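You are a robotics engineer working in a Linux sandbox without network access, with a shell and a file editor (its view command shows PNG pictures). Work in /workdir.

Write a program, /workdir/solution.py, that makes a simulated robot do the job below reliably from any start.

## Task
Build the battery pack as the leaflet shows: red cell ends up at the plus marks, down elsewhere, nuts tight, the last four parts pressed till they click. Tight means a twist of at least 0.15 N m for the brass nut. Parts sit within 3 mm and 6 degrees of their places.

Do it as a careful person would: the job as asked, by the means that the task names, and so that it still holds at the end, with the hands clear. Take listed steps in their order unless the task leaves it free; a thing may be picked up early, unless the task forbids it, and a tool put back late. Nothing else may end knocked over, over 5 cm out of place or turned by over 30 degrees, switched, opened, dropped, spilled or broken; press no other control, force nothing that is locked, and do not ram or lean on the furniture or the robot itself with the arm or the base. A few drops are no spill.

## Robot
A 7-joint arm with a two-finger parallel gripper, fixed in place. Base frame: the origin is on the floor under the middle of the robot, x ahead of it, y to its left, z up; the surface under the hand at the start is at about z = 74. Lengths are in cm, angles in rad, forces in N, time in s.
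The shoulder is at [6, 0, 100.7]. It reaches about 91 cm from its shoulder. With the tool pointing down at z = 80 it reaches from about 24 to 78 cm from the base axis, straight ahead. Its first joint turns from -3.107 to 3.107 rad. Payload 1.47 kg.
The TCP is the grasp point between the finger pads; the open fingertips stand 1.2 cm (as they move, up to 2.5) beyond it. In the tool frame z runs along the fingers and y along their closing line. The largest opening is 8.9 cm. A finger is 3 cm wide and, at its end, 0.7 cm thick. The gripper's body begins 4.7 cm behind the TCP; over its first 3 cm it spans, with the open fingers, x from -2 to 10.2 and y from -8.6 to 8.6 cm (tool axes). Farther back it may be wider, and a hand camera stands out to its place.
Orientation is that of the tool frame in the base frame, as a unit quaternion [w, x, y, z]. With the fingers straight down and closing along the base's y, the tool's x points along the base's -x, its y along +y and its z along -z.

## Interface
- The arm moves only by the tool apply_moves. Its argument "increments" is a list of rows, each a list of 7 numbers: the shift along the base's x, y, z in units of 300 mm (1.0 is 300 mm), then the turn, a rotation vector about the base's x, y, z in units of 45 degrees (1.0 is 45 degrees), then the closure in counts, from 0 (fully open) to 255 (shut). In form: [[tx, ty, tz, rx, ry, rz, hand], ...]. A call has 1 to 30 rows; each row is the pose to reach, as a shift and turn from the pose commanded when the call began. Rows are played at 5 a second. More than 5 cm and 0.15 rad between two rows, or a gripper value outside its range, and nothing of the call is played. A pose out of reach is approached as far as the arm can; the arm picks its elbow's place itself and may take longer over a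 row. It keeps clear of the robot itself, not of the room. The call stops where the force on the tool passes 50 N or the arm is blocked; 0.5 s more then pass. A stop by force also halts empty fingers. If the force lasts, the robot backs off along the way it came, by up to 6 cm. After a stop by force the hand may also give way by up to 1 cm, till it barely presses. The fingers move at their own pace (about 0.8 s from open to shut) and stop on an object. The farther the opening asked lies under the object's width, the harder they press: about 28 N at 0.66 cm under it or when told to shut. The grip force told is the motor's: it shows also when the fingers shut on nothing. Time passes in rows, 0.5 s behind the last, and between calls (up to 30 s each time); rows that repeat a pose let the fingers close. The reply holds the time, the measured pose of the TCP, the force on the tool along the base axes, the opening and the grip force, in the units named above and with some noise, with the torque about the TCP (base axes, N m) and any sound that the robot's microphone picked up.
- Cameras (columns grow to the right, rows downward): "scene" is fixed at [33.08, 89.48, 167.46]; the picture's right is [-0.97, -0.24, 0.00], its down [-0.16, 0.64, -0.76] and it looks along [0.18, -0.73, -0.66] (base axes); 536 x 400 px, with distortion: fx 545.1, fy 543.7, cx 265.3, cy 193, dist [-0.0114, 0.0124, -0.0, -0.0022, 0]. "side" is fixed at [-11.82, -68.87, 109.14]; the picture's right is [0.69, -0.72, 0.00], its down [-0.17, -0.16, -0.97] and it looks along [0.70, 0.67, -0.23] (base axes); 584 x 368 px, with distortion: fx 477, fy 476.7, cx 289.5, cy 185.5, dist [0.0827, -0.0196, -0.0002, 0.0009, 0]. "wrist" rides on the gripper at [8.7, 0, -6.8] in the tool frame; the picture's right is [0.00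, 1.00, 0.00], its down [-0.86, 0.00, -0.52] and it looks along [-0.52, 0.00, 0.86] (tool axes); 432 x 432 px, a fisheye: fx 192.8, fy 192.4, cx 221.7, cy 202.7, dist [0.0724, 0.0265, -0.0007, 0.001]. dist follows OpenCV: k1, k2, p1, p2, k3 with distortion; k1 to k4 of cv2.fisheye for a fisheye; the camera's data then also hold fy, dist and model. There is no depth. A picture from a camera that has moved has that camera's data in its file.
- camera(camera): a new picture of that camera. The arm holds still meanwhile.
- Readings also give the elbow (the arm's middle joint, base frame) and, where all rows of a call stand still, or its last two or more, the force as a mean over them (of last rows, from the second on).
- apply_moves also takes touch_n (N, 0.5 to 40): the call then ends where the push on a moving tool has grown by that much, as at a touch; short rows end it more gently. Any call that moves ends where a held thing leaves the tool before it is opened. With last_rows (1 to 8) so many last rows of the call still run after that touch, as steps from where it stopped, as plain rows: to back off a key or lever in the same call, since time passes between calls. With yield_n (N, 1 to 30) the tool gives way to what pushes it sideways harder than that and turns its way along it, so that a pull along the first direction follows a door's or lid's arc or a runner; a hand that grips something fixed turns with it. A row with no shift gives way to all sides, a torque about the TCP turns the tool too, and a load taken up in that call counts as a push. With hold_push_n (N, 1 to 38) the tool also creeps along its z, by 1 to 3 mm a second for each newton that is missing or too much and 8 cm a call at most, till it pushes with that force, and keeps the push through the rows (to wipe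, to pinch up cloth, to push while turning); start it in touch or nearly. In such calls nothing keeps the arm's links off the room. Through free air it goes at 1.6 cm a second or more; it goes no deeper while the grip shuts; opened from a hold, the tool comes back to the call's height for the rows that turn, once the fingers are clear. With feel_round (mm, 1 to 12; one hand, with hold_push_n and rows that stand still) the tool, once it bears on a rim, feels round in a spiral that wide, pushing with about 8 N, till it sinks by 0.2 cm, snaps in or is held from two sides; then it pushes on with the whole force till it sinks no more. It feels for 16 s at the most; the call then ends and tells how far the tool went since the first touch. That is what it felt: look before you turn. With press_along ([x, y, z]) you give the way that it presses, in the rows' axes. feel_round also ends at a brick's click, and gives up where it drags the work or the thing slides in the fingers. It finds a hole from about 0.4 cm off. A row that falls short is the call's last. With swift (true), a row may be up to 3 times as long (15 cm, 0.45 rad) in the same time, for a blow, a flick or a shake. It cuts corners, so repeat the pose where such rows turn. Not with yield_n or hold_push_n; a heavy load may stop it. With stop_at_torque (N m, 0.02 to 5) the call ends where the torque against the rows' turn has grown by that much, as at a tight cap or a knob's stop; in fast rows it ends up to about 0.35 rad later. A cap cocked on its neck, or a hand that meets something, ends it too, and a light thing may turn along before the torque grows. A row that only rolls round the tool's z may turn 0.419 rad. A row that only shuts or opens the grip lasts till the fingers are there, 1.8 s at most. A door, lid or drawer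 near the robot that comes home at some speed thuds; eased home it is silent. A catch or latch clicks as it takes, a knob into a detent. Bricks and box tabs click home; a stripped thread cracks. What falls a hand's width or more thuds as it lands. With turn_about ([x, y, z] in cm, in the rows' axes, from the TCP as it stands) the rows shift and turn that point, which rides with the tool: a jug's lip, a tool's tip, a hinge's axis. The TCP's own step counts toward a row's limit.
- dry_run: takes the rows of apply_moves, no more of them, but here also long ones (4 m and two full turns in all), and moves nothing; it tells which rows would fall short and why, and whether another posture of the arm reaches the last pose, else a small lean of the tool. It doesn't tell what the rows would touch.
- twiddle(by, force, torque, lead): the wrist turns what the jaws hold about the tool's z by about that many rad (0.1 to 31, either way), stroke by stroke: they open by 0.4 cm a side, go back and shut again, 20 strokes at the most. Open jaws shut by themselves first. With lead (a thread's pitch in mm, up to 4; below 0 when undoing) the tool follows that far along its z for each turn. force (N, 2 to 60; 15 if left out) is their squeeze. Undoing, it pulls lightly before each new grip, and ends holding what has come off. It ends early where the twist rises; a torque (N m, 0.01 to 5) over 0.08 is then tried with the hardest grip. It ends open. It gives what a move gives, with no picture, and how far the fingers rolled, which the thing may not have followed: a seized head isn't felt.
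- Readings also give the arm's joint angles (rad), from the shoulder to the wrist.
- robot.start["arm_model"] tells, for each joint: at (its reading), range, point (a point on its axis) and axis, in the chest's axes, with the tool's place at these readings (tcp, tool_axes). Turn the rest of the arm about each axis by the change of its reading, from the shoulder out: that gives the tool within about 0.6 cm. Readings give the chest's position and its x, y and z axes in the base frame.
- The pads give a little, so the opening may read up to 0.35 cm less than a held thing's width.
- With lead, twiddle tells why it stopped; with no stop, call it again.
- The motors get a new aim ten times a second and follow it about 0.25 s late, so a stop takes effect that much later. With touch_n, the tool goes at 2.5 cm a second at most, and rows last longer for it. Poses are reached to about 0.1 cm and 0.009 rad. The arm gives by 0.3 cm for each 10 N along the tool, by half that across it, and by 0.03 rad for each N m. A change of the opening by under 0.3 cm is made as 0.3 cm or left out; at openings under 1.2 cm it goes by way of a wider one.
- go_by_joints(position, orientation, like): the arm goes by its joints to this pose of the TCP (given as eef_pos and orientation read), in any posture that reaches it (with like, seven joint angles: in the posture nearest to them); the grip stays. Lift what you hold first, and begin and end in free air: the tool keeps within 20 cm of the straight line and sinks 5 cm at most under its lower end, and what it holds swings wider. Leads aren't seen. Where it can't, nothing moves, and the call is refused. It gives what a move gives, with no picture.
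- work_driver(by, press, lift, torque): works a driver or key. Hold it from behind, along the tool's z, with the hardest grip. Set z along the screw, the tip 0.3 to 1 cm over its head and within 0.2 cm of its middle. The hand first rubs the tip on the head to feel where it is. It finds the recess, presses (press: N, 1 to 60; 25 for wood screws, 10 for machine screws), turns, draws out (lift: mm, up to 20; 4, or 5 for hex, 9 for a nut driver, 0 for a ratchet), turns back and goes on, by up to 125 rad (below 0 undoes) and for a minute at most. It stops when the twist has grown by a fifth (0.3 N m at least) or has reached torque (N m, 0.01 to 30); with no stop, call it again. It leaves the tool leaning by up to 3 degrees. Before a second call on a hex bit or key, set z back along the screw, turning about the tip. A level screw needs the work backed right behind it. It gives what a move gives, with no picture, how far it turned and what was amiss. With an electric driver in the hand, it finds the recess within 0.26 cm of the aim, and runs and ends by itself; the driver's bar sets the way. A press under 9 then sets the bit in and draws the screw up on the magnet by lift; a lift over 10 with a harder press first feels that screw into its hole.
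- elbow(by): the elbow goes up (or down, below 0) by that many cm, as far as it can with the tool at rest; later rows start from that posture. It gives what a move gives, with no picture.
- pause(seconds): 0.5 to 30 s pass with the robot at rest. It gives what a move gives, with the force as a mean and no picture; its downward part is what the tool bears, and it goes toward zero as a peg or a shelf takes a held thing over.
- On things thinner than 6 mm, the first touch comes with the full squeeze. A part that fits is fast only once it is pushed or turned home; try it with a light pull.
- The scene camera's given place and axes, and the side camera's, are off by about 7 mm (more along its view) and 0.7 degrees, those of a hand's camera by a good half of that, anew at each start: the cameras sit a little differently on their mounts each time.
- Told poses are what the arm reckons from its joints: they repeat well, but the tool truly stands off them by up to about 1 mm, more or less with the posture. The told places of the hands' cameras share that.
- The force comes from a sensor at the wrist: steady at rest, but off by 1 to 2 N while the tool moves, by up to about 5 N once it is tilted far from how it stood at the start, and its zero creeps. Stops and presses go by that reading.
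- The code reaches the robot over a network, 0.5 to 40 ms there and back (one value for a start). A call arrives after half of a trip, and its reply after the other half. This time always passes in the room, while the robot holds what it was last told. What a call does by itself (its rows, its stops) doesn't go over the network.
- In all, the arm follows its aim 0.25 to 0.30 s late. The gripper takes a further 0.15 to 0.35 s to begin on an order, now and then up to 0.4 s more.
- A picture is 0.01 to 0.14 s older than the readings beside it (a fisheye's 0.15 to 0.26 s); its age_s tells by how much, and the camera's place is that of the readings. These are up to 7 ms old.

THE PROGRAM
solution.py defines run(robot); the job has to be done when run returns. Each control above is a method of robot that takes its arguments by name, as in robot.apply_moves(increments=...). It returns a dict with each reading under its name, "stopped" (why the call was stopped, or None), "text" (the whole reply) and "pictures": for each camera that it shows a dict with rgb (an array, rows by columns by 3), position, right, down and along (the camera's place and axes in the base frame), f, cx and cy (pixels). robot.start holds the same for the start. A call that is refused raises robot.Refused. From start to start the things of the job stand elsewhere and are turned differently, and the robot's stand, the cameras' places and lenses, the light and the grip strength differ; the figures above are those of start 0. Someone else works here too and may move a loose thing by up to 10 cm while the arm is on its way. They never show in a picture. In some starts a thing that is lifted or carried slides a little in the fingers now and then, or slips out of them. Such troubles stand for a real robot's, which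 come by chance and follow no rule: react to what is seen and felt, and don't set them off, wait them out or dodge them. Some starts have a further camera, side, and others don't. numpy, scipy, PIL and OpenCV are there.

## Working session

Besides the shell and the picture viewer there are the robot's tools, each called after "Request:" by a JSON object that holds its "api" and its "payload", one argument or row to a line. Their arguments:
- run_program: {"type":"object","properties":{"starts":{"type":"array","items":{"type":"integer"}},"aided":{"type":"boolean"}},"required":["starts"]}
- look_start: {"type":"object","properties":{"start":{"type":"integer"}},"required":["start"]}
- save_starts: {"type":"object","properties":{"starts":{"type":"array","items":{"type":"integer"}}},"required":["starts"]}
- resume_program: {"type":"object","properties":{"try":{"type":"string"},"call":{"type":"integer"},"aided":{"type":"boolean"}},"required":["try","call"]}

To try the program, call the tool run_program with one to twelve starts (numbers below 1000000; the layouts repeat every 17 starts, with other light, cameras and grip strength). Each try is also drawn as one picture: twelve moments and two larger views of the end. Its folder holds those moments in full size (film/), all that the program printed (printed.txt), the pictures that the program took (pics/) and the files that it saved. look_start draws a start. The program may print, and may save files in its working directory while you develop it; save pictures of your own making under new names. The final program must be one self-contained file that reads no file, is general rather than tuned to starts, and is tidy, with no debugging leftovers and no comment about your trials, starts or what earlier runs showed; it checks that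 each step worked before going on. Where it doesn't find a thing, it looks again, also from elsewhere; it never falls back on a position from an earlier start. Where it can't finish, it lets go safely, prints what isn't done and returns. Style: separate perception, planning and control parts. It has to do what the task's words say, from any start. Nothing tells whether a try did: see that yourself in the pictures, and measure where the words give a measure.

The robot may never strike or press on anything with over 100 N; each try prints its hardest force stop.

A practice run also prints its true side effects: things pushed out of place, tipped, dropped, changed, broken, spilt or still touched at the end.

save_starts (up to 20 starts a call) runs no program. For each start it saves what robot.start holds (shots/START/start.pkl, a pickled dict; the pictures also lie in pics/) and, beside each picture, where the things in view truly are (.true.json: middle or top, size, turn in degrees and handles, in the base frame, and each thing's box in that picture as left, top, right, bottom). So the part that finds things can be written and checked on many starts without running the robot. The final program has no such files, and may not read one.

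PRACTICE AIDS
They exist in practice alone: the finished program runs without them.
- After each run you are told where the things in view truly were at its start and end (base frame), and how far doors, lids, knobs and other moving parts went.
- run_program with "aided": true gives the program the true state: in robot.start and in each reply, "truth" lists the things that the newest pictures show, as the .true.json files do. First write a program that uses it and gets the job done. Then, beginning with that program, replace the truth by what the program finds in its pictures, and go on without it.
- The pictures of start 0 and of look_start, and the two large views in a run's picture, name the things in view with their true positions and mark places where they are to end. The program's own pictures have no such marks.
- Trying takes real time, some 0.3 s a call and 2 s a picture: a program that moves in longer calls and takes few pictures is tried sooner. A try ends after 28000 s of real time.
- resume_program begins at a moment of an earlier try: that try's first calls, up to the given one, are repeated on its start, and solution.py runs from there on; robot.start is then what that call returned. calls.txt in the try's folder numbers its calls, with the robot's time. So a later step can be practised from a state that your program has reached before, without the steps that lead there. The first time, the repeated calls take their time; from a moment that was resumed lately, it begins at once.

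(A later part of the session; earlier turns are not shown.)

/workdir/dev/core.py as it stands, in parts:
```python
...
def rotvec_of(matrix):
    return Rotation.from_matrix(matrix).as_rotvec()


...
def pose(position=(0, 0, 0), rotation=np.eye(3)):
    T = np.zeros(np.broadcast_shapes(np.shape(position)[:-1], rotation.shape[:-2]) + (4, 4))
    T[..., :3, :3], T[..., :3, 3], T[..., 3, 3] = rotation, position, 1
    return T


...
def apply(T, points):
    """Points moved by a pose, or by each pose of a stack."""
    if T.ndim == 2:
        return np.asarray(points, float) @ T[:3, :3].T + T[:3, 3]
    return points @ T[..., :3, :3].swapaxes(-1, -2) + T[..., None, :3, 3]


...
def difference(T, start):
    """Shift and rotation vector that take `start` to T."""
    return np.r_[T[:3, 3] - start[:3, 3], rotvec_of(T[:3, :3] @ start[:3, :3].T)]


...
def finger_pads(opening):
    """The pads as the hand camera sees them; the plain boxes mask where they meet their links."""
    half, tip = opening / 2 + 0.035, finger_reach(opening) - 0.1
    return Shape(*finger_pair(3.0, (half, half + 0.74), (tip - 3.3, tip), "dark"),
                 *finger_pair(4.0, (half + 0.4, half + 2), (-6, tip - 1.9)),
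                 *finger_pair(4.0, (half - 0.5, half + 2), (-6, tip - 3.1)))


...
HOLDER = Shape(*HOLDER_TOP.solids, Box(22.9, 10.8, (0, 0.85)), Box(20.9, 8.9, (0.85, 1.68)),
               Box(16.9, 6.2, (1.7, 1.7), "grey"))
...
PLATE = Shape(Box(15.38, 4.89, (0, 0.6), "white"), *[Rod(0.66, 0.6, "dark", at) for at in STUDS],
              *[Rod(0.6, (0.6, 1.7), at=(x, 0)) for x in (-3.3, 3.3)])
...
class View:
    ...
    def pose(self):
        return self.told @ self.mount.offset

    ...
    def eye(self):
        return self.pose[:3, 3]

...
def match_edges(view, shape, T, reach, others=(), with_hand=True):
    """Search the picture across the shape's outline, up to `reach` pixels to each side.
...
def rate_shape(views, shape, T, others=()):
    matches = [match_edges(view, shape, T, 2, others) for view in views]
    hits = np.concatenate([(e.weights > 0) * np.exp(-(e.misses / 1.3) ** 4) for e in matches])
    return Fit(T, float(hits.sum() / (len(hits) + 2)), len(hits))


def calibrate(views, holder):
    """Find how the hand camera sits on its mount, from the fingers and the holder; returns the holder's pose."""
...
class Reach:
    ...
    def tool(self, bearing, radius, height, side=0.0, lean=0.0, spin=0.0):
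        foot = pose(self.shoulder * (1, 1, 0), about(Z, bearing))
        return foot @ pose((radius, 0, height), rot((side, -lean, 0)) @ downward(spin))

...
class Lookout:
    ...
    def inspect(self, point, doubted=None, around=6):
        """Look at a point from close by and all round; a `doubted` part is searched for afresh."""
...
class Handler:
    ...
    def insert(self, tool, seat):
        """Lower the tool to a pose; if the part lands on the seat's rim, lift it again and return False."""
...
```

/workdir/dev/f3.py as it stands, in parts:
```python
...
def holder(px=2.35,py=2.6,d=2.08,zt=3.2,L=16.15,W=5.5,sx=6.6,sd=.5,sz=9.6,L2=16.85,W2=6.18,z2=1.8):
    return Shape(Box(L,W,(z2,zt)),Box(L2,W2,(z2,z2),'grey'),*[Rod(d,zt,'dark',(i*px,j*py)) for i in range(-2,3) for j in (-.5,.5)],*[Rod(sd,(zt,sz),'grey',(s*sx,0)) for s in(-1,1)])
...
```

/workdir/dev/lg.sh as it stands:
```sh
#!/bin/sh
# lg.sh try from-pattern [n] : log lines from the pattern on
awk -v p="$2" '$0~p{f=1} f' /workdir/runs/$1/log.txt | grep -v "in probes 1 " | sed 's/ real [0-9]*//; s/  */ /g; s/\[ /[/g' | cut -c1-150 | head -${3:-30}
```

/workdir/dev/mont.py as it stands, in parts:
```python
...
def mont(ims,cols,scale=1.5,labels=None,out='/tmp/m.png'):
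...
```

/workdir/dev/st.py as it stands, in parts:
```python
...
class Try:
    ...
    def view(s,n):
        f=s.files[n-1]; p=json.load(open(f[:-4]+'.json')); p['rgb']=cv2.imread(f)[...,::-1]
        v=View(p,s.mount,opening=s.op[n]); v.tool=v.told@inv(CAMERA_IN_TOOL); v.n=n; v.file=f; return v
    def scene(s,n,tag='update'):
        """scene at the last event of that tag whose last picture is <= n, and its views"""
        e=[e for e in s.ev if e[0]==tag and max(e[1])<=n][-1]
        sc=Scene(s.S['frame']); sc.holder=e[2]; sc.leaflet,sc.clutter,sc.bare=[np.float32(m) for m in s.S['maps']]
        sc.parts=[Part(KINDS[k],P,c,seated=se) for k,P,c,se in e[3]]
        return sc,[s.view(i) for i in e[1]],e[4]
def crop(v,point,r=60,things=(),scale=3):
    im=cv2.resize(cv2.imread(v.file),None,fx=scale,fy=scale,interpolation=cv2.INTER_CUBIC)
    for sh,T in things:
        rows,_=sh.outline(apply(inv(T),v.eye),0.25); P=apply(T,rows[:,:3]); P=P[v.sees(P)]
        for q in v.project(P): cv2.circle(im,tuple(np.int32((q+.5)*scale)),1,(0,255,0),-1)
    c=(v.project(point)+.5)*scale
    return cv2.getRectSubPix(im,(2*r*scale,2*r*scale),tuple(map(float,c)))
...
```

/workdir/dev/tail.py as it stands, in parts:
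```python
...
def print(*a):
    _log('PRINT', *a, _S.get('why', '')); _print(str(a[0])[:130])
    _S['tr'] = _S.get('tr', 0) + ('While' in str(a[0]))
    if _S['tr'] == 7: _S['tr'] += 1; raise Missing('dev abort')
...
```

```bash
cd /workdir && cat src/20_vision.py src/30_find.py
```

```text
# ======================================================================================================
# Perception: pictures, and fitting shapes to their edges
# ======================================================================================================

BENCH_TINT = vec(1.24, 1.0, 0.72)


def likeness(look, rgb):
    """How much colours look like the named one; it falls across the outline of a thing of that colour."""
    r, g, b = np.moveaxis(np.log(np.maximum(rgb, 0) + 12), -1, 0)
    if look == "red":
        return np.minimum(r - g, 0.9)
    if look == "blue":
        return b - r
    if look == "green":
        return g - 0.7 * r - 0.3 * b
    if look == "yellow":
        return np.minimum(1.5 * g - 0.5 * r - b, 1.0)
    if look == "white":
        return b - 0.75 * r
    if look == "grey":
        return 0.7 * b - r
    return (r + g + b) / (3 if look == "bright" else -3)


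def tints(rgb):
    """Red over green, green over blue and brightness, all as logarithms."""
    r, g, b = np.moveaxis(np.log(np.maximum(rgb, 0) + 6), -1, 0)
    return r - g, g - b, (r + g + b) / 3


def colour_masks(rgb):
    """Which pixels have the colour of which kind of part."""
    red, yellow, light = tints(rgb)
    return {"red": (red > 0.62) & (yellow < 0.6),
            "blue": (yellow < 0.04) & (red + yellow < -0.04),
            "green": (red < -0.02) & (yellow > 0.12),
            "yellow": (yellow > 0.36 + 0.9 * red) & (red > 0.05) & (red < 0.55),
            "wood": (red > 0.12) & (red < 0.5) & (yellow > 0.22) & (yellow < 0.7),
            "grey": (np.abs(red - 0.06) < 0.16) & (np.abs(yellow - 0.05) < 0.18),
            "black": (np.abs(red - 0.06) < 0.16) & (np.abs(yellow - 0.05) < 0.2) & (light < 4.7),
            "white": (np.abs(red - 0.03) < 0.1) & (np.abs(yellow - 0.08) < 0.15) & (light > 4.3)}


def filled(mask, convex=False):
    """The patches of a mask without their holes and, if `convex`, without their notches."""
    patches = np.zeros(mask.shape, np.uint8)
    for contour in cv2.findContours(np.uint8(mask), cv2.RETR_EXTERNAL, cv2.CHAIN_APPROX_SIMPLE)[0]:
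        cv2.fillPoly(patches, [cv2.convexHull(contour) if convex else contour], 1)
    return patches


def look_up(image, pixels):
    """The values of an image at the nearest whole pixels."""
    column, row = np.moveaxis(np.clip(pixels + 0.5, 0, vec(*image.shape[1::-1]) - 1).astype(int), -1, 0)
    return image[row, column]


class Mount:
    """What is known of one camera: its true pose relative to the told one, and its colour balance."""

    def __init__(self):
        self.offset = np.eye(4)
        self.gain = np.ones(3)


class View:
    """One picture with its camera. A picture of the hand camera also knows the hand's pose and opening."""

    def __init__(self, picture, mount, tool=None, opening=None):
        axes = np.array([picture["right"], picture["down"], picture["along"]], float).T
        self.told = pose(picture["position"], rot(rotvec_of(axes)))
        self.mount, self.tool, self.opening = mount, tool, opening
        self.focal = vec(picture["f"], picture.get("fy", picture["f"]))
        self.centre = vec(picture["cx"], picture["cy"])
        self.dist = np.array(picture.get("dist", np.zeros(5)), float)
        self.fisheye = picture.get("model") == "fisheye"
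        self.image = cv2.GaussianBlur(np.asarray(picture["rgb"], np.float32), (0, 0), 0.6)

    @property
    def pose(self):
        return self.told @ self.mount.offset

    @property
    def eye(self):
        return self.pose[:3, 3]

    def project(self, points):
        x, y, z = np.moveaxis(apply(inv(self.pose), points), -1, 0)
        k = self.dist
        if self.fisheye:
            radius = np.hypot(x, y) + 1e-12
            angle = np.arctan2(radius, z)
            scale = angle * np.polyval([*k[3::-1], 1], angle ** 2) / radius
            u, v = x * scale, y * scale
        else:
            x, y = np.clip([x, y] / np.maximum(z, 1e-3), -1.2, 1.2)
            square = x * x + y * y
            scale = np.polyval([k[4], k[1], k[0], 1], square)
            u = x * scale + 2 * k[2] * x * y + k[3] * (square + 2 * x * x)
            v = y * scale + k[2] * (square + 2 * y * y) + 2 * k[3] * x * y
        return np.stack([u, v], -1) * self.focal + self.centre

    def in_frame(self, pixels, border=4):
        size = vec(*self.image.shape[1::-1])
        inside = ((pixels > border) & (pixels < size - 1 - border)).all(-1)
        if self.fisheye:
            inside &= norm((pixels - self.centre) / self.focal, axis=-1) < 1.15
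        return inside

    def colours(self, pixels):
        grid = pixels.astype(np.float32)
        found = cv2.remap(self.image, grid[..., 0], grid[..., 1], cv2.INTER_CUBIC, borderMode=cv2.BORDER_REPLICATE)
        return found * self.mount.gain.astype(np.float32)

    def covered(self, things):
        """Which pixels the (shape, pose) pairs cover."""
        mask = np.zeros(self.image.shape[:2], np.uint8)
        for shape, T in things:
            for solid in shape.solids:
                pixels = np.clip(self.project(apply(T, solid.surface(3))), -1e4, 1e4)
                cv2.fillConvexPoly(mask, cv2.convexHull(np.int32(pixels + 0.5)), 1)
        return mask

    def clear(self):
        """Which pixels show the room, and not the hand or the rim of the lens."""
        hand = [] if self.tool is None else [(hand_screen(self.opening), self.tool)]
        return self.in_frame(np.indices(self.image.shape[1::-1]).T) & (self.covered(hand) == 0)

    def gaps(self):
        """For each colour, how far each pixel is from a patch of it; the fittings of green parts count as green."""
        return {colour: cv2.distanceTransform(1 - filled(mask & self.clear, colour == "green"), cv2.DIST_L2, 3)
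                for colour, mask in colour_masks(self.image * self.mount.gain).items()}

    def sees(self, points, others=(), with_hand=True):
        """Which points are in the frame and hidden neither by the hand nor by the (shape, pose) pairs."""
        seen = self.in_frame(self.project(points))
        if with_hand and self.tool is not None:
            others = [*others, (hand_screen(self.opening), self.tool)]
        eye = self.eye
        rays = unit(points - eye)
        for shape, T in others:
            if (norm(np.cross(apply(T, shape.middle) - eye, rays), axis=1) < shape.radius).any():
                back = inv(T)
                seen &= ~shape.hides(apply(back, eye), apply(back, points))
        return seen


@dataclass
class Edges:
    """Outline points of a shape in one view, matched to the picture."""
    points: np.ndarray     # in the base frame
    slopes: np.ndarray     # pixels outward for each cm that a point moves
    misses: np.ndarray     # pixels outward from a point to the edge in the picture
    weights: np.ndarray    # 0 where no edge was found
    owners: np.ndarray     # index of the solid


def match_edges(view, shape, T, reach, others=(), with_hand=True):
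    """Search the picture across the shape's outline, up to `reach` pixels to each side.

    No edge can be expected where the outline runs in front of another thing of the same shape and colours.
    """
    eye = apply(inv(T), view.eye)
    rows, owners = shape.outline(eye, 2.5 * norm(eye - shape.middle) / view.focal[0])
    points = apply(T, rows[:, :3])
    seen = view.sees(2 * points - view.eye, [other for other in others if other[0] is shape], False)
    seen = (seen | np.array([s.flat for s in shape.solids])[owners]) & view.sees(points, others, with_hand)
    points, rows, owners = points[seen], rows[seen], owners[seen]
    if not len(points):
        return Edges(points, points, np.zeros(0), np.zeros(0), owners)
    pixels = view.project(points)
    jacobian = np.stack([view.project(points + 0.01 * axis) - pixels for axis in (X, Y, Z)], -1) / 0.01
    along, out = (np.einsum("nij,nj->ni", jacobian, rows[:, k:k + 3] @ T[:3, :3].T) for k in (3, 6))
    normals = unit(np.c_[-along[:, 1], along[:, 0]])
    normals *= np.where((normals * out).sum(1) < 0, -1, 1)[:, None]

    offsets = np.arange(-np.ceil(reach) - 2, np.ceil(reach) + 2.1, 0.5)
    strips = view.colours(pixels[:, None] + offsets[:, None] * normals[:, None])
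    like = np.zeros(strips.shape[:2])
    for i in np.unique(owners):
        like[owners == i] = likeness(shape.solids[i].look, strips[owners == i])
    change = norm(strips[:, 2:] - strips[:, :-2], axis=-1)
    before, here, after = change[:, 2:-4], change[:, 3:-3], change[:, 4:-2]
    drop = like[:, :-8] - like[:, 8:]
    strength = np.clip(drop / 0.25, 0, 1) * here / (here + 3) * ((here >= before) & (here > after))
    best = np.argmax(strength * np.exp(-0.7 * (offsets[4:-4] / reach) ** 2), axis=1)
    pick = np.arange(len(best)), best
    fine = 0.25 * (after[pick] - before[pick]) / np.maximum(2 * here[pick] - before[pick] - after[pick], 1e-6)
    weights = np.where(strength[pick] > 0.15, strength[pick], 0)
    misses = np.where(weights > 0, offsets[4:-4][best] + fine, 0)
    return Edges(points, np.einsum("ni,nij->nj", normals, jacobian), misses, weights, owners)


def robust(edges, reach):
    return edges.weights / (1 + (edges.misses / (0.35 * reach)) ** 2) ** 2


def levers(edges, origin):
    """Pixels outward for each cm of shift and each rad of turn about the origin."""
    return np.c_[edges.slopes, np.cross(edges.points - origin, edges.slopes)]


@dataclass
class Fit:
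    pose: np.ndarray
    score: float           # share of the visible outline that lies on an edge of the right colour
    count: int             # number of visible outline points


def fit_shape(views, shape, guess, slack, reaches=(8, 7, 6, 5, 4, 3, 3, 2), others=(), axes=np.eye(3)):
    """Move a shape from the guessed pose till its outline lies on the edges in all views.

    `slack` is how far the guess may be off along and about each of the `axes`.
    """
    frame = np.kron(np.eye(2), axes)
    stiffness = frame @ np.diag(4 / np.maximum(slack, 1e-5) ** 2) @ frame.T
    T = guess
    for reach in reaches:
        normal, pull = stiffness.copy(), stiffness @ difference(guess, T)
        for view in views:
            edges = match_edges(view, shape, T, reach, others)
            rows, weights = levers(edges, T[:3, 3]), robust(edges, reach) * min(1, (3 / reach) ** 2)
            normal += rows.T * weights @ rows
            pull += rows.T @ (weights * edges.misses)
        step = np.linalg.solve(normal, pull)
        T = moved(T, step[:3], step[3:])
    return rate_shape(views, shape, T, others)


def rate_shape(views, shape, T, others=()):
    matches = [match_edges(view, shape, T, 2, others) for view in views]
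    hits = np.concatenate([(e.weights > 0) * np.exp(-(e.misses / 1.3) ** 4) for e in matches])
    return Fit(T, float(hits.sum() / (len(hits) + 2)), len(hits))


def calibrate(views, holder):
    """Find how the hand camera sits on its mount, from the fingers and the holder; returns the holder's pose."""
    mount = views[0].mount
    stiffness = np.diag(1 / vec(2, 2, 2, 0.001, 0.001, 0.2, 0.5, 0.5, 0.5, 0.02, 0.02, 0.02) ** 2)
    guess = holder
    mount.offset = np.eye(4)
    for reach in np.repeat((12, 10, 9, 8, 6, 5, 4, 3, 2), 3):
        normal = stiffness.copy()
        pull = stiffness @ np.r_[difference(guess, holder), difference(np.eye(4), mount.offset)]
        for view in views:
            to_camera = np.kron(np.eye(2), view.pose[:3, :3])
            for shape, T, share in ((HOLDER, holder, 1.0), (finger_pads(view.opening), view.tool, 0.3)):
                edges = match_edges(view, shape, T, reach, with_hand=shape is HOLDER)
                rows = np.c_[levers(edges, T[:3, 3]) * (shape is HOLDER), -levers(edges, view.eye) @ to_camera]
                weights = share * robust(edges, reach)
                normal += rows.T * weights @ rows
                pull += rows.T @ (weights * edges.misses)
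        step = np.linalg.solve(normal, pull)
        holder = moved(holder, step[:3], step[3:6])
        mount.offset = mount.offset @ pose(step[6:9], rot(step[9:]))
    return holder


# ======================================================================================================
# Perception: finding things on the bench
# ======================================================================================================

NOMINAL_BENCH = 74.0


def balance_colours(view):
    """Set the camera's gains so that the bench, which fills most of the picture's middle, has its usual tint."""
    rows, columns = view.image.shape[:2]
    middle = view.image[rows // 5:rows * 3 // 5, columns // 4:columns * 3 // 4].reshape(-1, 3) + 1
    warmth = middle[:, 0] / middle[:, 2]
    bench = middle[np.abs(warmth / np.percentile(warmth, 60) - 1) < 0.1]
    view.mount.gain = BENCH_TINT / np.median(bench / bench[:, 1:2], axis=0)


class Raster:
    """A level grid of points over a rectangle in the xy plane of a frame."""

    def __init__(self, frame, x, y, step):
        self.frame, self.corner, self.step = frame, vec(x[0], y[0]), step
        columns, rows = np.meshgrid(np.arange(*x, step), np.arange(*y, step))
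        self.points = apply(frame, np.stack([columns, rows, 0 * rows], -1))

    def place(self, cell, yaw=0.0, height=0.0):
        """The pose at a (column, row) of the grid."""
        return self.frame @ pose((*(self.corner + self.step * vec(*cell)), height), rot(Z * yaw))

    def cells(self, points):
        """The (column, row) under each point."""
        return (apply(inv(self.frame), points)[..., :2] - self.corner) / self.step

    def heap(self, points, spread=0.0):
        """The map of the points' heights over the grid, each spread out that far."""
        heights = np.zeros(self.points.shape[:2], np.float32)
        column, row = np.clip(self.cells(points) + 0.5, 0, vec(*heights.shape[::-1]) - 1).astype(int).T
        np.maximum.at(heights, (row, column), points[:, 2] - self.frame[2, 3])
        return cv2.dilate(heights, disc(spread / self.step))

    def picture(self, view, height):
        """The view's colours at the grid's points, lifted by `height`, and where they are in the frame."""
        pixels = view.project(self.points + Z * height)
        return view.colours(pixels), view.in_frame(pixels)


def spot_holder(view, near=(0, 0), within=95):
    """The pose of the best dark rectangle in a wooden frame, or None if the view shows no such thing."""
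    balance_colours(view)
    raster = Raster(pose((*near, NOMINAL_BENCH)), (-within, within), (-within, within), 0.4)
    rgb, valid = raster.picture(view, 2.7)
    red, yellow, light = tints(rgb)
    wood = valid & (red > 0.12) & (red < 0.6) & (yellow > 0.2)
    if not wood.any():
        return None
    dark = valid & (red + yellow < 0.35) & (light < np.median(light[wood]) - 0.25)
    across, down = np.meshgrid(*[np.arange(-28, 29) * raster.step] * 2)
    best, found = 0.5, None
    for yaw in np.arange(0, np.pi, np.pi / 60):
        x = np.abs(across * np.cos(yaw) + down * np.sin(yaw))
        y = np.abs(down * np.cos(yaw) - across * np.sin(yaw))
        beyond = np.maximum(x - 8.3, y - 2.95)
        inner, ring = beyond < 0, (beyond > 0.3) & (beyond < 1.8)
        score = cv2.filter2D(np.float32(dark), -1, inner / inner.sum()) * \
            cv2.filter2D(np.float32(wood), -1, ring / ring.sum())
        _, peak, _, cell = cv2.minMaxLoc(score)
        if peak > best:
            best, found = peak, raster.place(cell, yaw)
    if found is not None and found[:2, 1] @ found[:2, 3] < 0:
        found = found @ turn(Z, np.pi)
    return found


def confirm_holder(view):
    """The holder's rough pose, if its whole outline shows in a view of the hand camera; else None."""
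    guess = spot_holder(view, view.eye[:2], 40)
    if guess is None:
        return None
    fit = fit_shape([view], HOLDER, guess, [1, 1, 1, 0.02, 0.02, 0.1], (10, 8, 7, 6, 5, 4, 3, 2))
    return guess if fit.score > 0.5 else None


def disc(radius):
    span = np.arange(-int(radius), int(radius) + 1)
    return np.uint8(np.hypot(*np.meshgrid(span, span)) <= radius)


def colour_votes(views, raster, colour, heights, known=()):
    """For each point of the raster, lifted by each of the heights, the share of the views that show the colour there.

    What the `known` (shape, pose) pairs cover does not count.
    """
    points = raster.points + np.multiply.outer(heights, Z)[..., None, None, :]
    shown, seen = 0, 0
    for view in views:
        pixels, free = view.project(points), 1 - cv2.dilate(view.covered(known), disc(1))
        weight = look_up(view.clear * (0.4 + 0.6 * free), pixels) * (30 / norm(raster.points - view.eye, axis=-1)) ** 2
        shown, seen = shown + weight * look_up(free * (view.gaps[colour] == 0), pixels), seen + weight
    return np.float32(shown / (seen + 0.3))


def peaks(votes, spacing, least, count):
    """Up to `count` cells with the highest votes, `spacing` cells apart."""
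    found = []
    for _ in range(count):
        _, peak, _, cell = cv2.minMaxLoc(votes)
        if peak < least:
            break
        found.append(cell)
        cv2.circle(votes, cell, int(spacing), 0, cv2.FILLED)
    return found


def nearest_views(views, point, count=6):
    showing = [view for view in views if look_up(view.clear, view.project(point))]
    return sorted(showing, key=lambda view: norm(view.eye - point))[:count]


def stands_tall(kind, rotation):
    """Whether this is a standing cell, whose foot a rack may hide."""
    return kind.name == "cell" and abs(rotation[2, 2]) > 0.9


def patch_misfit(view, clouds, colours):
    """How badly each cloud of points fits the view's patches of these colours: it should fill one, but not jut out."""
    pixels = view.project(clouds)
    gaps = np.min([look_up(view.gaps[colour], pixels) for colour in colours], axis=0)
    gaps = np.minimum(gaps * norm(view.eye - clouds[0, 0]) / view.focal[0], 1.0)
    centred = pixels - pixels.mean(1, keepdims=True)
    areas = np.sqrt(np.abs(np.linalg.det(centred.swapaxes(1, 2) @ centred)))
    return np.where(look_up(view.clear, pixels), gaps, 0.03).mean(1) + 0.08 * (1 - areas / areas.max())


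def lay_in_patches(views, kind, rest, wobble, spot):
    """A pose, resting near a spot, in which the part lies within patches of its colours in most views, or None."""
    random = np.random.default_rng(0)
    middle = middle_of(kind.body)
    points = random.permutation(kind.body - middle) @ rest.T
    foot = points[:, 2].min()
    shown = points[points[:, 2] > foot + (1.9 if stands_tall(kind, rest) else -1)][:50]
    spread = vec(*[0.25 * kind.shape.radius] * 2, 0.6, wobble, wobble, 0.4)
    guesses = np.r_[spot - Z * foot, 0, 0, 0] + np.outer(np.arange(12) * np.pi / 6, np.eye(6)[5])
    for scale in np.geomspace(1, 0.05, 16):
        steps = scale * spread * random.normal(size=(144, 6))
        steps[::2] += (1 - scale) * np.subtract(*random.choice(guesses, (2, 72)))
        guesses = np.vstack([guesses, guesses.repeat(12, 0) + steps])
        poses = pose(guesses[:, :3], rot(guesses[:, 3:] * (1, 1, 0)) @ about(Z, guesses[:, 5]))
        misfits = np.sort([patch_misfit(view, apply(poses, shown), kind.colours) for view in views], axis=0)
        misfits = np.average(misfits, 0, np.minimum(np.arange(len(views), 0, -1) ** 2, 7))
        height = apply(poses, points)[..., 2].min(1) - spot[2]
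        lean, astray = norm(guesses[:, 3:5], axis=1), norm(guesses[:, :2] - spot[:2], axis=1) / kind.shape.radius
        oddness = np.maximum(-0.2 * height, 0.02 * height) + 0.01 * lean + 0.05 * (lean ** 4 + astray ** 4)
        order = np.argsort(misfits + oddness)
        guesses = guesses[order[:12]]
    return poses[order[0]] @ pose(rotation=rest) @ pose(-middle) if misfits[order[0]] < 0.35 else None


@dataclass(eq=False)
class Part:
    kind: Kind
    pose: np.ndarray
    score: float = 1.0
    evidence: int = 0       # how many points of its outline could be seen
    suspect: bool = False   # whether it may be some other thing
    seated: bool = False
    failures: int = 0

    @property
    def middle(self):
        return apply(self.pose, self.kind.shape.middle)

    @property
    def points(self):
        return apply(self.pose, self.kind.shape.points)

    def distance(self, other):
        """The gap to another part; below 0 where they would overlap."""
        return min(a.kind.shape.distance(apply(inv(a.pose), np.vstack([b.points, b.points.mean(0)]))).min()
                   for a, b in ((self, other), (other, self)))


def colour_share(views, kind, T, others):
    """The share of the part's visible surface that has the right colour, as a mean over its colours."""
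    shares = []
    for colour, points in kind.paint.items():
        points = apply(T, points)
        right = np.concatenate([look_up(view.gaps[colour], view.project(points))[
            view.sees(points, [*others, (kind.shape, T)])] < 2.5 for view in views])
        shares.append((right.sum() + 1) / (len(right) + 2))
    return np.mean(shares)


def fit_part(views, kind, guess, bench, others=()):
    """The part whose outline fits the views best near the guessed pose, rated by outline and colour.

    If it fits nearly as well level on the bench, it is taken to be so.
    """
    middle = apply(guess, kind.shape.middle)
    views = nearest_views(views, middle) or views[-1:]
    if stands_tall(kind, guess):
        others = [*others, (RACK_HOLE, pose((*middle[:2], bench)))]
    wobble = max(kind.wobble, np.arccos(np.abs(guess[2, :3]).max().clip(0, 1)))
    fit = fit_shape(views, kind.shape, guess, [0.8] * 3 + [wobble] * 2 + [0.3], others=others)
    up = max(np.vstack([fit.pose[:3, :3].T, -fit.pose[:3, :3].T]), key=lambda axis: axis[2])
    middle = apply(fit.pose, kind.shape.middle)
    level = pose(middle, rot(swing(up, Z))) @ pose(-middle) @ fit.pose
    level = moved(level, Z * (bench - apply(level, kind.shape.points)[:, 2].min()))
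    if fit.score > 0.1 and norm(apply(level - fit.pose, kind.shape.points), axis=1).max() < 2.2 - 1.5 * fit.score:
        flat = fit_shape(views, kind.shape, level, [0.8, 0.8, 0.003, 0, 0, 0.3], (6, 4, 3, 3, 2), others)
        fit = flat if flat.score > fit.score - 0.06 else fit
    sunk = apply(fit.pose, kind.shape.points)[:, 2].min() < bench - 0.6
    on_its_head = kind.name in ("case", "fuse") and fit.pose[2, 2] < -0.7
    trust = min(1, 0.2 + colour_share(views, kind, fit.pose, others)) / (2 if sunk or on_its_head else 1)
    return Part(kind, fit.pose, fit.score * trust, fit.count)


def fit_either_way(views, kind, guess, bench, others):
    """Fit a part, and then settle which way round it is."""
    first = fit_part(views, kind, guess, bench, others)
    middle = middle_of(kind.body)
    ways = [first.pose @ pose(middle, rot(np.pi * flip)) @ pose(-middle) for flip in (0 * X, *kind.flips)]
    again = [fit_part(views, kind, T, bench, others) for T in ways if first.score > 0.08]
    return max([first, *again], key=lambda part: part.score)


def glance(view, part, others):
    """Where on its support a single view shows a part to be."""
    return fit_shape([view], part.kind.shape, part.pose, [0.5, 0.5, 0, 0, 0, 0.1], others=others)


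def grip_depth(kind, held, opening):
    """How far a held part could slide along the fingers before it leaves them."""
    points = apply(held, kind.shape.points)
    return min(3.0, finger_reach(opening) - points[np.abs(points[:, 0]) < 1.6, 2].min(initial=2.0))


def fit_in_hand(view, kind, held):
    """The pose, in the tool's frame, of a part that may have slid and swivelled between the pads."""
    slides = np.arange(0, max(grip_depth(kind, held, view.opening), 0.1), 0.4)
    fits = [fit_shape([view], kind.shape, view.tool @ moved(held, Z * slide), [0.1, 0.02, 0.4, 0.01, 0.07, 0.01],
                      (10, 8, 6, 4, 3, 3, 2), axes=view.tool[:3, :3]) for slide in slides]
    fit = max(fits, key=lambda fit: fit.score - 0.03 * apart(fit.pose, view.tool @ held)[0])
    now = inv(view.tool) @ fit.pose
    return now if fit.score > 0.35 and norm(apply(now - held, kind.body), axis=1).max() > 0.15 else held


def search(views, kind, raster, allowed, others):
    """Yield the parts of a kind that the views may show resting on the allowed cells of the raster."""
    size = min(kind.shape.radius, 1.3 if kind.name == "cell" else 6) / raster.step
    for rest in kind.rests + [PROPPED] * kind.flat:
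        tall = np.ptp(kind.shape.points @ rest[2])
        votes = colour_votes(views, raster, kind.colours[0], 0.5 + tall * vec(0.4, 0.6)).min(0)
        votes = cv2.GaussianBlur(votes, (0, 0), size / 4) - 0.8 * cv2.GaussianBlur(votes, (0, 0), 1.2 * size)
        for cell in peaks(votes * allowed, 1.5 * size, 0.06, 2 * kind.count + 2):
            spot = raster.place(cell)[:3, 3]
            near = nearest_views(views, spot + Z * tall / 2)
            if len(near) > 1 and all(shape is not kind.shape or norm(T[:2, 3] - spot[:2]) > 1 for shape, T in others):
                guess = lay_in_patches(near, kind, rest, kind.wobble, spot)
                if guess is not None:
                    yield fit_either_way(near, kind, guess, spot[2], others)


def search_strays(views, kind, raster, allowed, others):
    """Yield the parts of a kind that may lie anyhow, also on top of things, where the views show unexplained colour."""
    size = min(kind.shape.radius, 4) / raster.step
    heights = np.arange(0.5, 14, 1.0)
    votes = colour_votes(views, raster, kind.colours[0], heights, others if kind.name == "cell" else [
        (shape, T) for shape, T in others if shape.solids[0].look == kind.colours[0]])
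    votes = np.array([cv2.GaussianBlur(layer ** 2, (0, 0), size / 4) for layer in votes])
    for cell in peaks(votes.max(0) * allowed, size, 0.12, 3):
        middle = raster.place(cell, height=heights[votes[:, cell[1], cell[0]].argmax()])[:3, 3]
        near = nearest_views(views, middle)
        for rest in kind.rests * (len(near) > 1):
            guess = lay_in_patches(near, kind, rest, 0.4, middle - Z * np.ptp(kind.body @ rest[2]) / 2)
            if guess is not None:
                yield fit_either_way(near, kind, guess, raster.frame[2, 3], others)


def leaflet_heights(views, raster):
    """The heights of the leaflets over the raster: big white sheets behind the work that lean back."""
    white = sum(colour_votes(views, raster, colour, 0) for colour in ("white", "green")) > 0.5
    white = np.uint8(white & (apply(inv(raster.frame), raster.points)[..., 1] > 5))
    white = cv2.morphologyEx(white, cv2.MORPH_CLOSE, disc(1 / raster.step))
    white = cv2.morphologyEx(filled(white), cv2.MORPH_OPEN, np.ones([int(6 / raster.step) * 2 + 1] * 2))
    heights = np.zeros(white.shape, np.float32)
    for contour in cv2.findContours(white, cv2.RETR_EXTERNAL, cv2.CHAIN_APPROX_SIMPLE)[0]:
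        sheet = cv2.dilate(cv2.drawContours(0 * white, [contour], 0, 1, cv2.FILLED), disc(1.2 / raster.step))
        corners = np.array([raster.place(c)[:3, 3] for c in cv2.approxPolyDP(contour, 1 / raster.step, True)[:, 0]])
        sides = np.roll(corners, -1, 0) - corners
        inward = np.cross(sides, Z) * np.sign(np.cross(sides, corners)[:, 2].sum())
        front = np.argmax((inward * unit(corners * (1, 1, 0))).sum(1))
        behind = (raster.points - corners[front]) @ unit(inward[front])
        heights = np.maximum(heights, sheet * np.clip(1.75 * (behind + 0.8), 0, 27))
    return np.float32(heights)


def relief(views, raster, known):
    """The heights of low things that are not among the known (shape, pose) pairs.

    The pictures of an edge fall on each other only when they are laid into the plane at that edge's height.
    """
    levels = np.arange(0, 2.9, 0.4)
    slopes, weights = np.zeros((len(levels), 2, *raster.points.shape[:2])), 0.5
    for view in views:
        usable = view.clear & (cv2.dilate(view.covered(known), disc(4)) == 0)
        nearness = (30 / norm(raster.points - view.eye, axis=-1).clip(30)) ** 2
        pixels = [view.project(raster.points + Z * level) for level in levels]
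        light = [np.log(view.colours(p)[..., 1].clip(0) + 12) for p in pixels]
        light = [cv2.GaussianBlur(a, (0, 0), 0.6) - cv2.GaussianBlur(a, (0, 0), 2.5) for a in light]
        slope = np.stack(np.gradient(light, axis=(1, 2)), 1)
        slope *= nearness / (norm(slope, axis=1, keepdims=True) + 0.03)
        slopes += slope * look_up(usable, np.array(pixels))[:, None]
        weights += nearness * look_up(view.clear, np.array(pixels))
    agreement = np.array([cv2.GaussianBlur(a ** 2, (0, 0), 1.0) for a in norm(slopes, axis=1) / weights])
    best = agreement.max(0)
    edge = (best > 0.05) & (best > 0.55 * cv2.dilate(best, disc(0.8 / raster.step)))
    wide = np.array([cv2.GaussianBlur(a ** 2, (0, 0), 2.0) for a in agreement])
    return np.float32(edge * levels[wide.argmax(0)])
```

```bash
cd /workdir && cat > /tmp/a.py <<'E'
import sys; sys.path.insert(0,'/workdir/dev')
from st import *
t=Try('040_start126')
sc,vs,tr=t.scene(104,'after')
p=[p for p in sc.parts if p.kind.name=='plate'][0]
print([x for x in tr if x['name'] in('contact plate','circuit board')])
ims=[crop(v,p.middle,100,[(PLATE,p.pose)],2) for v in vs]
e=[e for e in t.ev if e[0]=='hand' and e[2]=='plate']
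for k in e[:3]:
    v=t.view(k[1][0]); T=v.tool@k[3]; ims.append(crop(v,T[:3,3],100,[(PLATE,T),(HOLDER,sc.holder)],2))
    print(apply(T,PLATE.middle),np.degrees(rotvec_of(T[:3,:3])),[x for x in k[4] if x['name']=='contact plate'])
mont(ims,3)
E
cat dev/mont.py; python /tmp/a.py
```

```text
import sys,cv2,numpy as np
def mont(ims,cols,scale=1.5,labels=None,out='/tmp/m.png'):
    o=[]
    for i,im in enumerate(ims):
        im=cv2.resize(im,None,fx=scale,fy=scale,interpolation=cv2.INTER_CUBIC)
        if o and im.shape!=o[0].shape: im=cv2.resize(im,o[0].shape[1::-1])
        if labels: cv2.putText(im,str(labels[i]),(5,18),0,0.6,(0,255,255),2)
        o.append(im)
    while len(o)%cols: o.append(o[0]*0)
    cv2.imwrite(out,np.vstack([np.hstack(o[i:i+cols]) for i in range(0,len(o),cols)]))
if __name__=='__main__':
    cols=int(sys.argv[1]); sc=float(sys.argv[2]); fs=sys.argv[3:]
    mont([cv2.imread(f) for f in fs],cols,sc,[f.split('/')[-1][:-4] for f in fs])
[{'name': 'contact plate', 'centre': [59.9, -16.5, 75.2], 'size': [15.4, 4.9, 1.7], 'yaw': 71.0, 'tilt': 7, 'foot_top_z': [74.0, 76.3]}, {'name': 'circuit board', 'centre': [74.1, -20.7, 75.8], 'size': [8.2, 4.0, 1.3], 'yaw': 29.0, 'tilt': 10, 'foot_top_z': [74.4, 77.2]}]
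[57.58 12.97 84.77] [  0.52   0.24 -89.97] [{'name': 'contact plate', 'centre': [57.6, 13.2, 85.4], 'size': [15.4, 4.9, 1.7], 'yaw': 90.0, 'tilt': 3, 'foot_top_z': [84.4, 86.4]}]
[57.57 12.9  82.56] [  0.25  -0.2  -89.46] [{'name': 'contact plate', 'centre': [57.6, 13.1, 83.2], 'size': [15.4, 4.9, 1.7], 'yaw': 91.0, 'tilt': 3, 'foot_top_z': [82.1, 84.2]}]
[57.57 12.87 82.53] [  0.08   0.31 -90.47] [{'name': 'contact plate', 'centre': [57.6, 13.1, 83.1], 'size': [15.4, 4.9, 1.7], 'yaw': 90.0, 'tilt': 3, 'foot_top_z': [82.2, 84.1]}]
```

View /tmp/m.png

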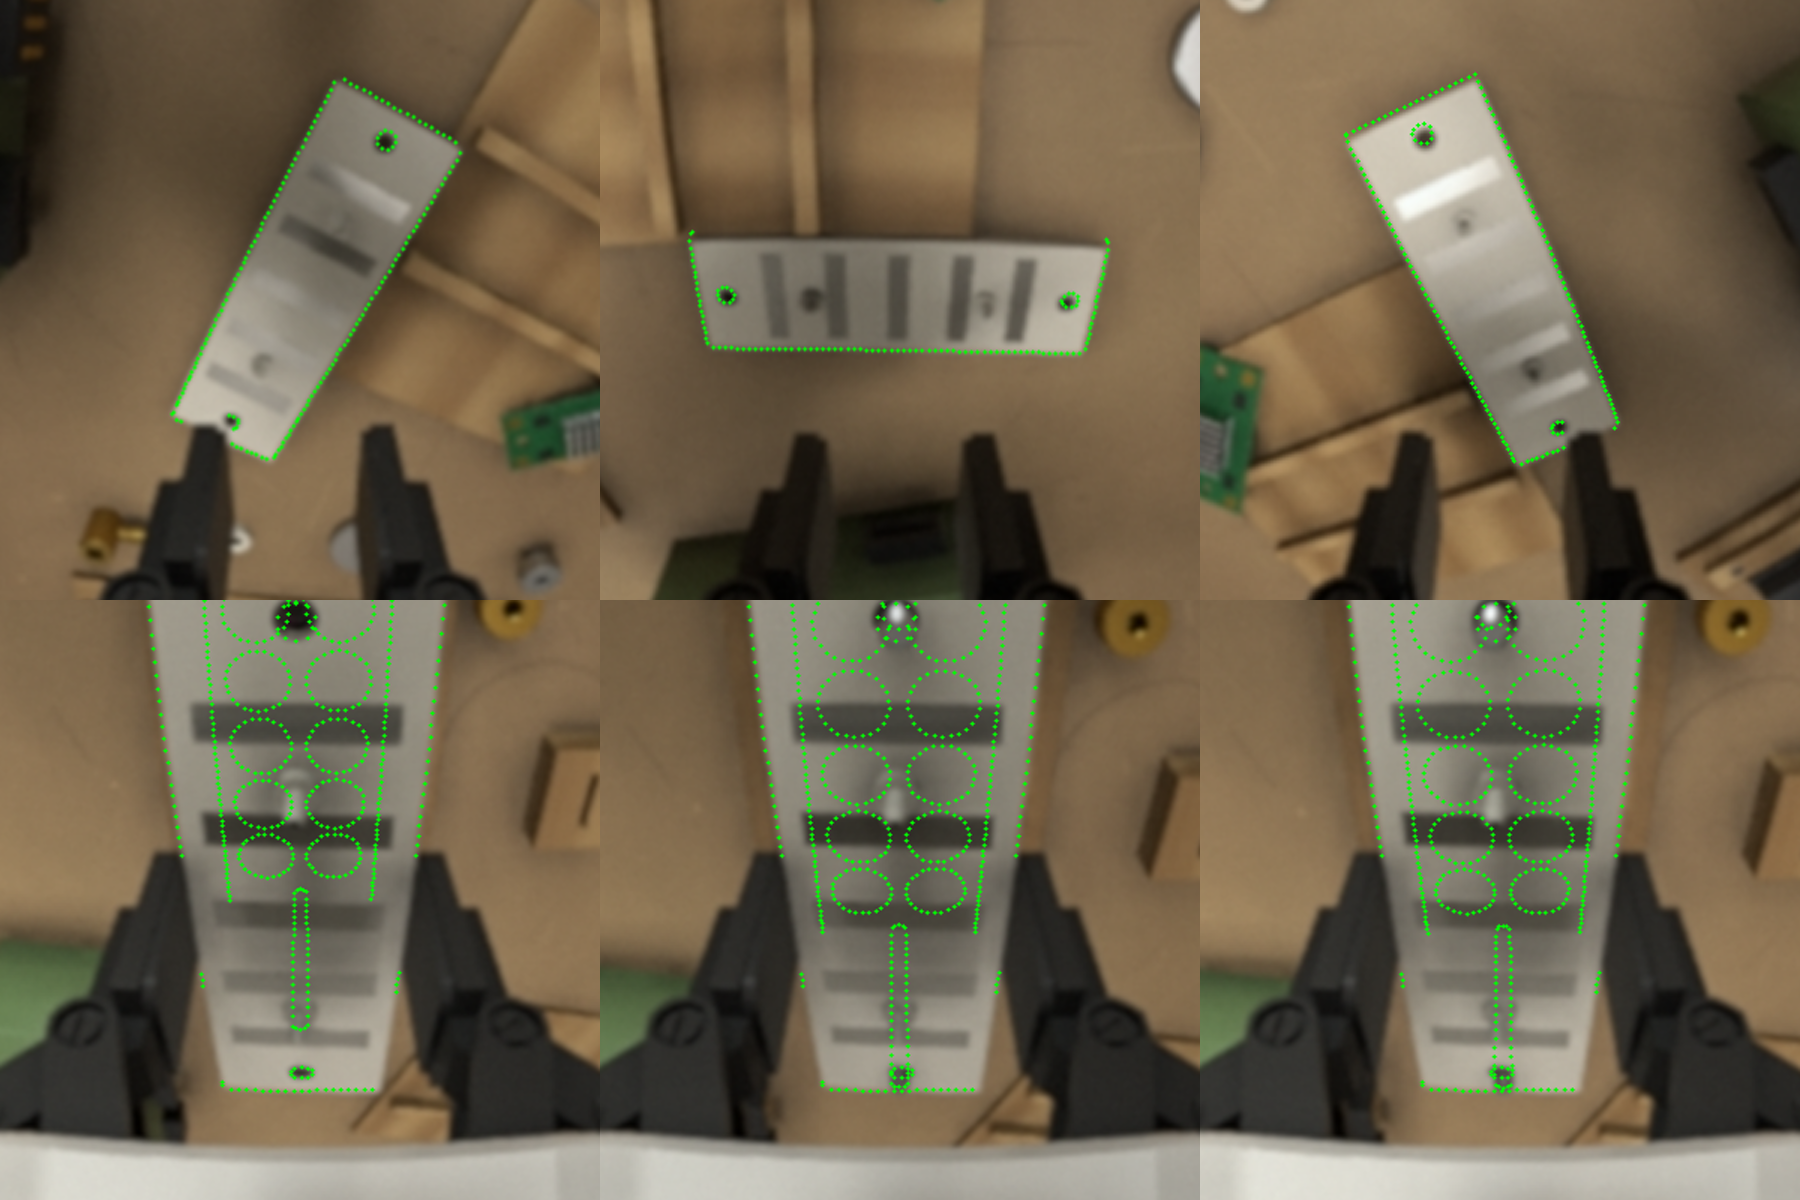

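```bash
cd /workdir && sh dev/lg.sh 040_start126 "survey" 22; cat > /tmp/b.py <<'E'
import sys; sys.path.insert(0,'/workdir/dev')
from st import *
for d in sorted(glob.glob('runs/040_*')+glob.glob('runs/037_*')+glob.glob('runs/035_*')):
    try: t=Try(d[5:])
    except Exception as e: continue
    print(d[5:], difference(t.mount.offset,np.eye(4))*[1,1,1,100,100,100], t.ev[0][2][:3,3], np.degrees(t.ev[0][2][2,:2]), t.mount.gain)
E
python /tmp/b.py
```

```text
 80 #21 survey plat98 nut89 cap88 nut84 boar83 cell80 case78 cell77 cell76 cell76 fuse74 cell69 cell67 cell66 cell61 cell61 cell55 holder [57.56 13.18
 123 #24 seen cell [68.25 26.16 77.06] t1 err[-0.05 0.16 -0.14] dt1 s0.88
 123 #24 transfer cell c0.3 w1.8 tilt 1/0 to [58.86 17.88 79.16]
 149 #26 hand d[0.02 0. 0.19 -0. 0.02 0. ] t1 err[-0.17 0.34 -0.72] dt0 w 1.8
 172 #29 seen cell [58.85 17.85 78.3 ] t0 err[-0.05 0.05 -0.2 ] dt0 s0.76
 186 #32 seen cell [56.65 32.43 77.67] t180 err[-0.05 0.13 -0.13] dt-0 s0.61
 186 #32 transfer cell c0.5 w1.8 tilt 0/0 to [58.86 15.53 79.16]
 211 #34 hand d[-0.02 0. -0.16 -0. 0.02 0. ] t179 err[-0.01 -0.21 -0.58] dt-0 w 1.84
 233 #37 seen cell [58.86 15.52 78.38] t180 err[-0.04 0.12 -0.12] dt-0 s0.67
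 249 #40 seen cell [73.74 24.83 77.05] t1 err[-0.06 0.13 -0.15] dt1 s0.87
 249 #40 transfer cell c0.6 w1.8 tilt 7/7 to [58.86 13.18 79.16]
 296 #45 seen cell [58.84 13.18 78.33] t1 err[-0.06 0.08 -0.17] dt1 s0.81
 310 #48 seen cell [65.41 32.44 77.67] t180 err[-0.09 0.14 -0.13] dt-0 s0.63
 310 #48 transfer cell c0.5 w1.8 tilt 0/0 to [58.87 10.83 79.16]
 356 #53 seen cell [58.87 10.81 78.36] t180 err[-0.03 0.11 -0.14] dt-0 s0.62
 371 #56 seen cell [41.81 26.47 77.03] t1 err[0.01 0.07 -0.17] dt1 s0.87
 371 #56 transfer cell c0.8 w1.8 tilt 1/0 to [58.87 8.48 79.16]
 418 #61 seen cell [58.92 8.48 78.33] t0 err[0.02 0.08 -0.17] dt0 s0.84
 433 #64 seen cell [54.16 43.23 77.05] t1 err[-0.04 0.13 -0.15] dt1 s0.88
 433 #64 transfer cell c0.9 w1.8 tilt 1/0 to [56.26 17.88 79.16]
 479 #69 seen cell [56.24 17.87 78.34] t0 err[0.04 0.07 -0.16] dt0 s0.75
 492 #72 seen cell [56.6 36.83 77.64] t180 err[-0.1 0.13 -0.16] dt-0 s0.63
035_start70 [-0.33 -0.06  0.57  0.11  0.15  0.72] [57.59 -2.01 74.01] [-0.01 -0.04] [0.96 1.   1.01]
035_start72 [-0.17 -0.29  0.45 -0.11 -0.35 -0.41] [57.6  13.03 74.04] [ 0.   -0.01] [1.   1.   1.03]
035_start75 [-0.22 -0.33  0.41 -0.67  0.55  0.87] [57.58 12.96 73.93] [ 0.01 -0.01] [0.99 1.   1.01]
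035_start79 [ 0.14  0.21  0.24 -0.44  0.44  0.03] [57.56 -6.98 74.03] [ 0.   -0.02] [1.   1.   1.06]
035_start80 [ 0.15 -0.32 -1.    0.02 -0.01  0.51] [57.69 -2.04 73.88] [ 0. -0.] [0.92 1.   1.06]
035_start82 [ 0.01 -0.37 -0.14 -0.03  1.01 -0.18] [57.62  8.   74.02] [ 0.01 -0.01] [0.96 1.   1.06]
035_start84 [ 0.31  0.21 -0.33 -0.07  0.19  0.66] [62.61 -6.88 73.9 ] [-0.01 -0.  ] [0.97 1.   0.99]
037_start101 [-0.2   0.01 -0.22 -1.83 -0.6   0.53] [62.59 -7.17 73.97] [-0.   -0.01] [0.91 1.   1.1 ]
037_start72 [-0.16 -0.3   0.45 -0.14 -0.38 -0.41] [57.59 13.05 74.04] [ 0.01 -0.02] [1.   1.   1.03]
037_start73 [-0.04  0.17 -0.33 -0.11  0.94  0.42] [57.57 -2.   73.97] [-0.01 -0.02] [1.01 1.   1.01]
037_start85 [-0.06 -0.24 -0.82 -0.5  -0.04 -0.78] [62.62 -6.96 74.  ] [ 0.   -0.01] [0.95 1.   1.06]
037_start86 [-0.07 -0.03  0.28 -0.07 -0.06  1.19] [ 13.   -52.57  74.03] [ 0.   -0.02] [0.95 1.   1.07]
037_start88 [-0.37  0.02  0.42 -0.34 -0.1  -0.12] [62.59 -6.98 73.93] [ 0.   -0.01] [1.05 1.   0.93]
037_start91 [-0.02 -0.45 -0.57 -0.33 -0.2  -0.62] [57.53 -6.87 74.  ] [-0.01 -0.02] [0.97 1.   1.07]
037_start93 [-0.09 -0.4  -0.09 -0.88 -0.01 -0.65] [57.57 12.93 73.89] [ 0.   -0.01] [1.03 1.   0.99]
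037_start94 [-0.19 -0.09 -0.51 -0.22 -0.01  0.2 ] [62.63 -6.95 74.05] [-0.01 -0.02] [0.99 1.   1.01]
037_start95 [ 0.1   0.03 -0.82  0.28 -0.85  0.49] [57.63  8.05 73.91] [ 0. -0.] [1.01 1.   0.98]
040_start120 [ 0.1  -0.31 -0.49 -1.37  0.75  0.15] [ 13.05 -52.59  74.02] [ 0.01 -0.02] [0.98 1.   1.02]
040_start121 [ 0.11  0.07  0.6   0.33 -0.7   0.9 ] [57.59 -1.97 74.05] [ 0.01 -0.02] [0.94 1.   1.08]
040_start123 [-0.29 -0.12 -0.31 -0.25  0.5  -0.19] [57.61 13.11 74.05] [-0.  0.] [0.96 1.   1.02]
040_start126 [ 0.06  0.08 -1.02  0.61  1.22 -0.04] [57.56 13.18 73.36] [0. 0.] [1.02 1.   0.98]
040_start128 [-0.22 -0.51  0.25 -0.51  0.44  0.1 ] [62.63 -6.93 73.96] [-0.   -0.01] [0.98 1.   1.03]
040_start130 [-0.4   0.04  0.18  0.03  1.1  -0.37] [57.57 -6.95 74.  ] [-0.   -0.02] [0.94 1.   1.07]
040_start131 [-0.05 -0.07 -0.37 -0.18  0.45 -0.45] [57.54 -1.94 74.02] [-0.   -0.02] [0.97 1.   1.03]
040_start132 [ 0.11  0.05  0.35  0.4  -0.09 -0.09] [57.56 13.01 74.01] [ 0.   -0.02] [0.98 1.   0.96]
040_start133 [ 0.27 -0.13  0.46 -0.    0.47 -0.01] [57.55  8.07 74.05] [ 0.   -0.02] [0.97 1.   1.04]
040_start134 [-0.02  0.35 -1.01 -0.41  1.27 -0.17] [62.63  8.04 73.83] [-0.01 -0.  ] [0.95 1.   1.09]
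040_start86 [-0.07 -0.03  0.27 -0.02 -0.05  1.17] [ 12.99 -52.58  74.02] [ 0.01 -0.02] [0.95 1.   1.07]
040_start94 [-0.19 -0.09 -0.51 -0.21 -0.04  0.15] [62.64 -6.94 74.06] [-0.   -0.02] [0.99 1.   1.01]
```

```bash
cd /workdir && cat > /tmp/c.py <<'E'
import sys; sys.path.insert(0,'/workdir/dev')
from st import *
import core,inspect
src=inspect.getsource(core.calibrate).replace("    mount.offset = np.eye(4)\n","")
exec(src)
for name in sys.argv[1:]:
    t=Try(name); sc,vs,_=t.scene(22,'update'); H=sc.holder.copy(); o0=t.mount.offset.copy()
    def rep(tag,H):
        print(tag,difference(t.mount.offset,np.eye(4))*[1,1,1,100,100,100],H[:3,3],'close %.2f all %.2f pads %.2f'%(rate_shape(vs[:5],HOLDER,H).score,rate_shape(vs,HOLDER,H).score,np.mean([np.mean((e.weights>0)*np.exp(-(e.misses/1.3)**4)) for e in [match_edges(v,finger_pads(v.opening),v.tool,2,with_hand=False) for v in vs]])))
    rep(name,H)
    ims=[crop(vs[i],H[:3,3],150,[(HOLDER,H)],2) for i in (0,1,3)]
    for z in (-2,-1,0,1):
        t.mount.offset=pose(Z*z); G=H.copy(); G[2,3]=74
        rep(z,calibrate(vs,G))
    mont(ims,3,1)
E
python /tmp/c.py 040_start134 035_start80 040_start126
```

```text
040_start134 [-0.02  0.35 -1.01 -0.41  1.27 -0.17] [62.63  8.04 73.83] close 0.88 all 0.83 pads 0.94
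-2 [-0.02  0.35 -1.01 -0.41  1.27 -0.17] [62.63  8.04 73.83] close 0.88 all 0.83 pads 0.94
-1 [-0.02  0.35 -1.01 -0.41  1.27 -0.17] [62.63  8.04 73.83] close 0.88 all 0.83 pads 0.94
0 [-0.02  0.35 -1.01 -0.41  1.27 -0.17] [62.63  8.04 73.83] close 0.88 all 0.83 pads 0.94
1 [-0.02  0.35 -1.01 -0.41  1.27 -0.17] [62.63  8.04 73.83] close 0.88 all 0.83 pads 0.94
035_start80 [ 0.15 -0.32 -1.    0.02 -0.01  0.51] [57.69 -2.04 73.88] close 0.83 all 0.78 pads 0.95
-2 [ 0.15 -0.32 -1.    0.02 -0.01  0.51] [57.69 -2.04 73.88] close 0.83 all 0.78 pads 0.95
-1 [ 0.15 -0.32 -1.    0.02 -0.01  0.51] [57.69 -2.04 73.88] close 0.83 all 0.77 pads 0.95
0 [ 0.15 -0.32 -1.    0.02 -0.01  0.51] [57.69 -2.04 73.88] close 0.83 all 0.77 pads 0.95
1 [ 0.15 -0.32 -1.    0.02 -0.01  0.51] [57.69 -2.04 73.88] close 0.83 all 0.78 pads 0.95
040_start126 [ 0.06  0.08 -1.02  0.61  1.22 -0.04] [57.56 13.18 73.36] close 0.75 all 0.71 pads 0.95
-2 [ 0.06  0.08 -1.02  0.61  1.22 -0.04] [57.56 13.18 73.36] close 0.75 all 0.71 pads 0.95
-1 [ 0.06  0.08 -1.02  0.61  1.22 -0.04] [57.56 13.18 73.36] close 0.75 all 0.71 pads 0.95
0 [ 0.06  0.08 -1.02  0.62  1.22 -0.04] [57.56 13.18 73.36] close 0.75 all 0.71 pads 0.95
1 [ 0.06  0.08 -1.02  0.61  1.22 -0.04] [57.56 13.18 73.36] close 0.75 all 0.71 pads 0.95
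```

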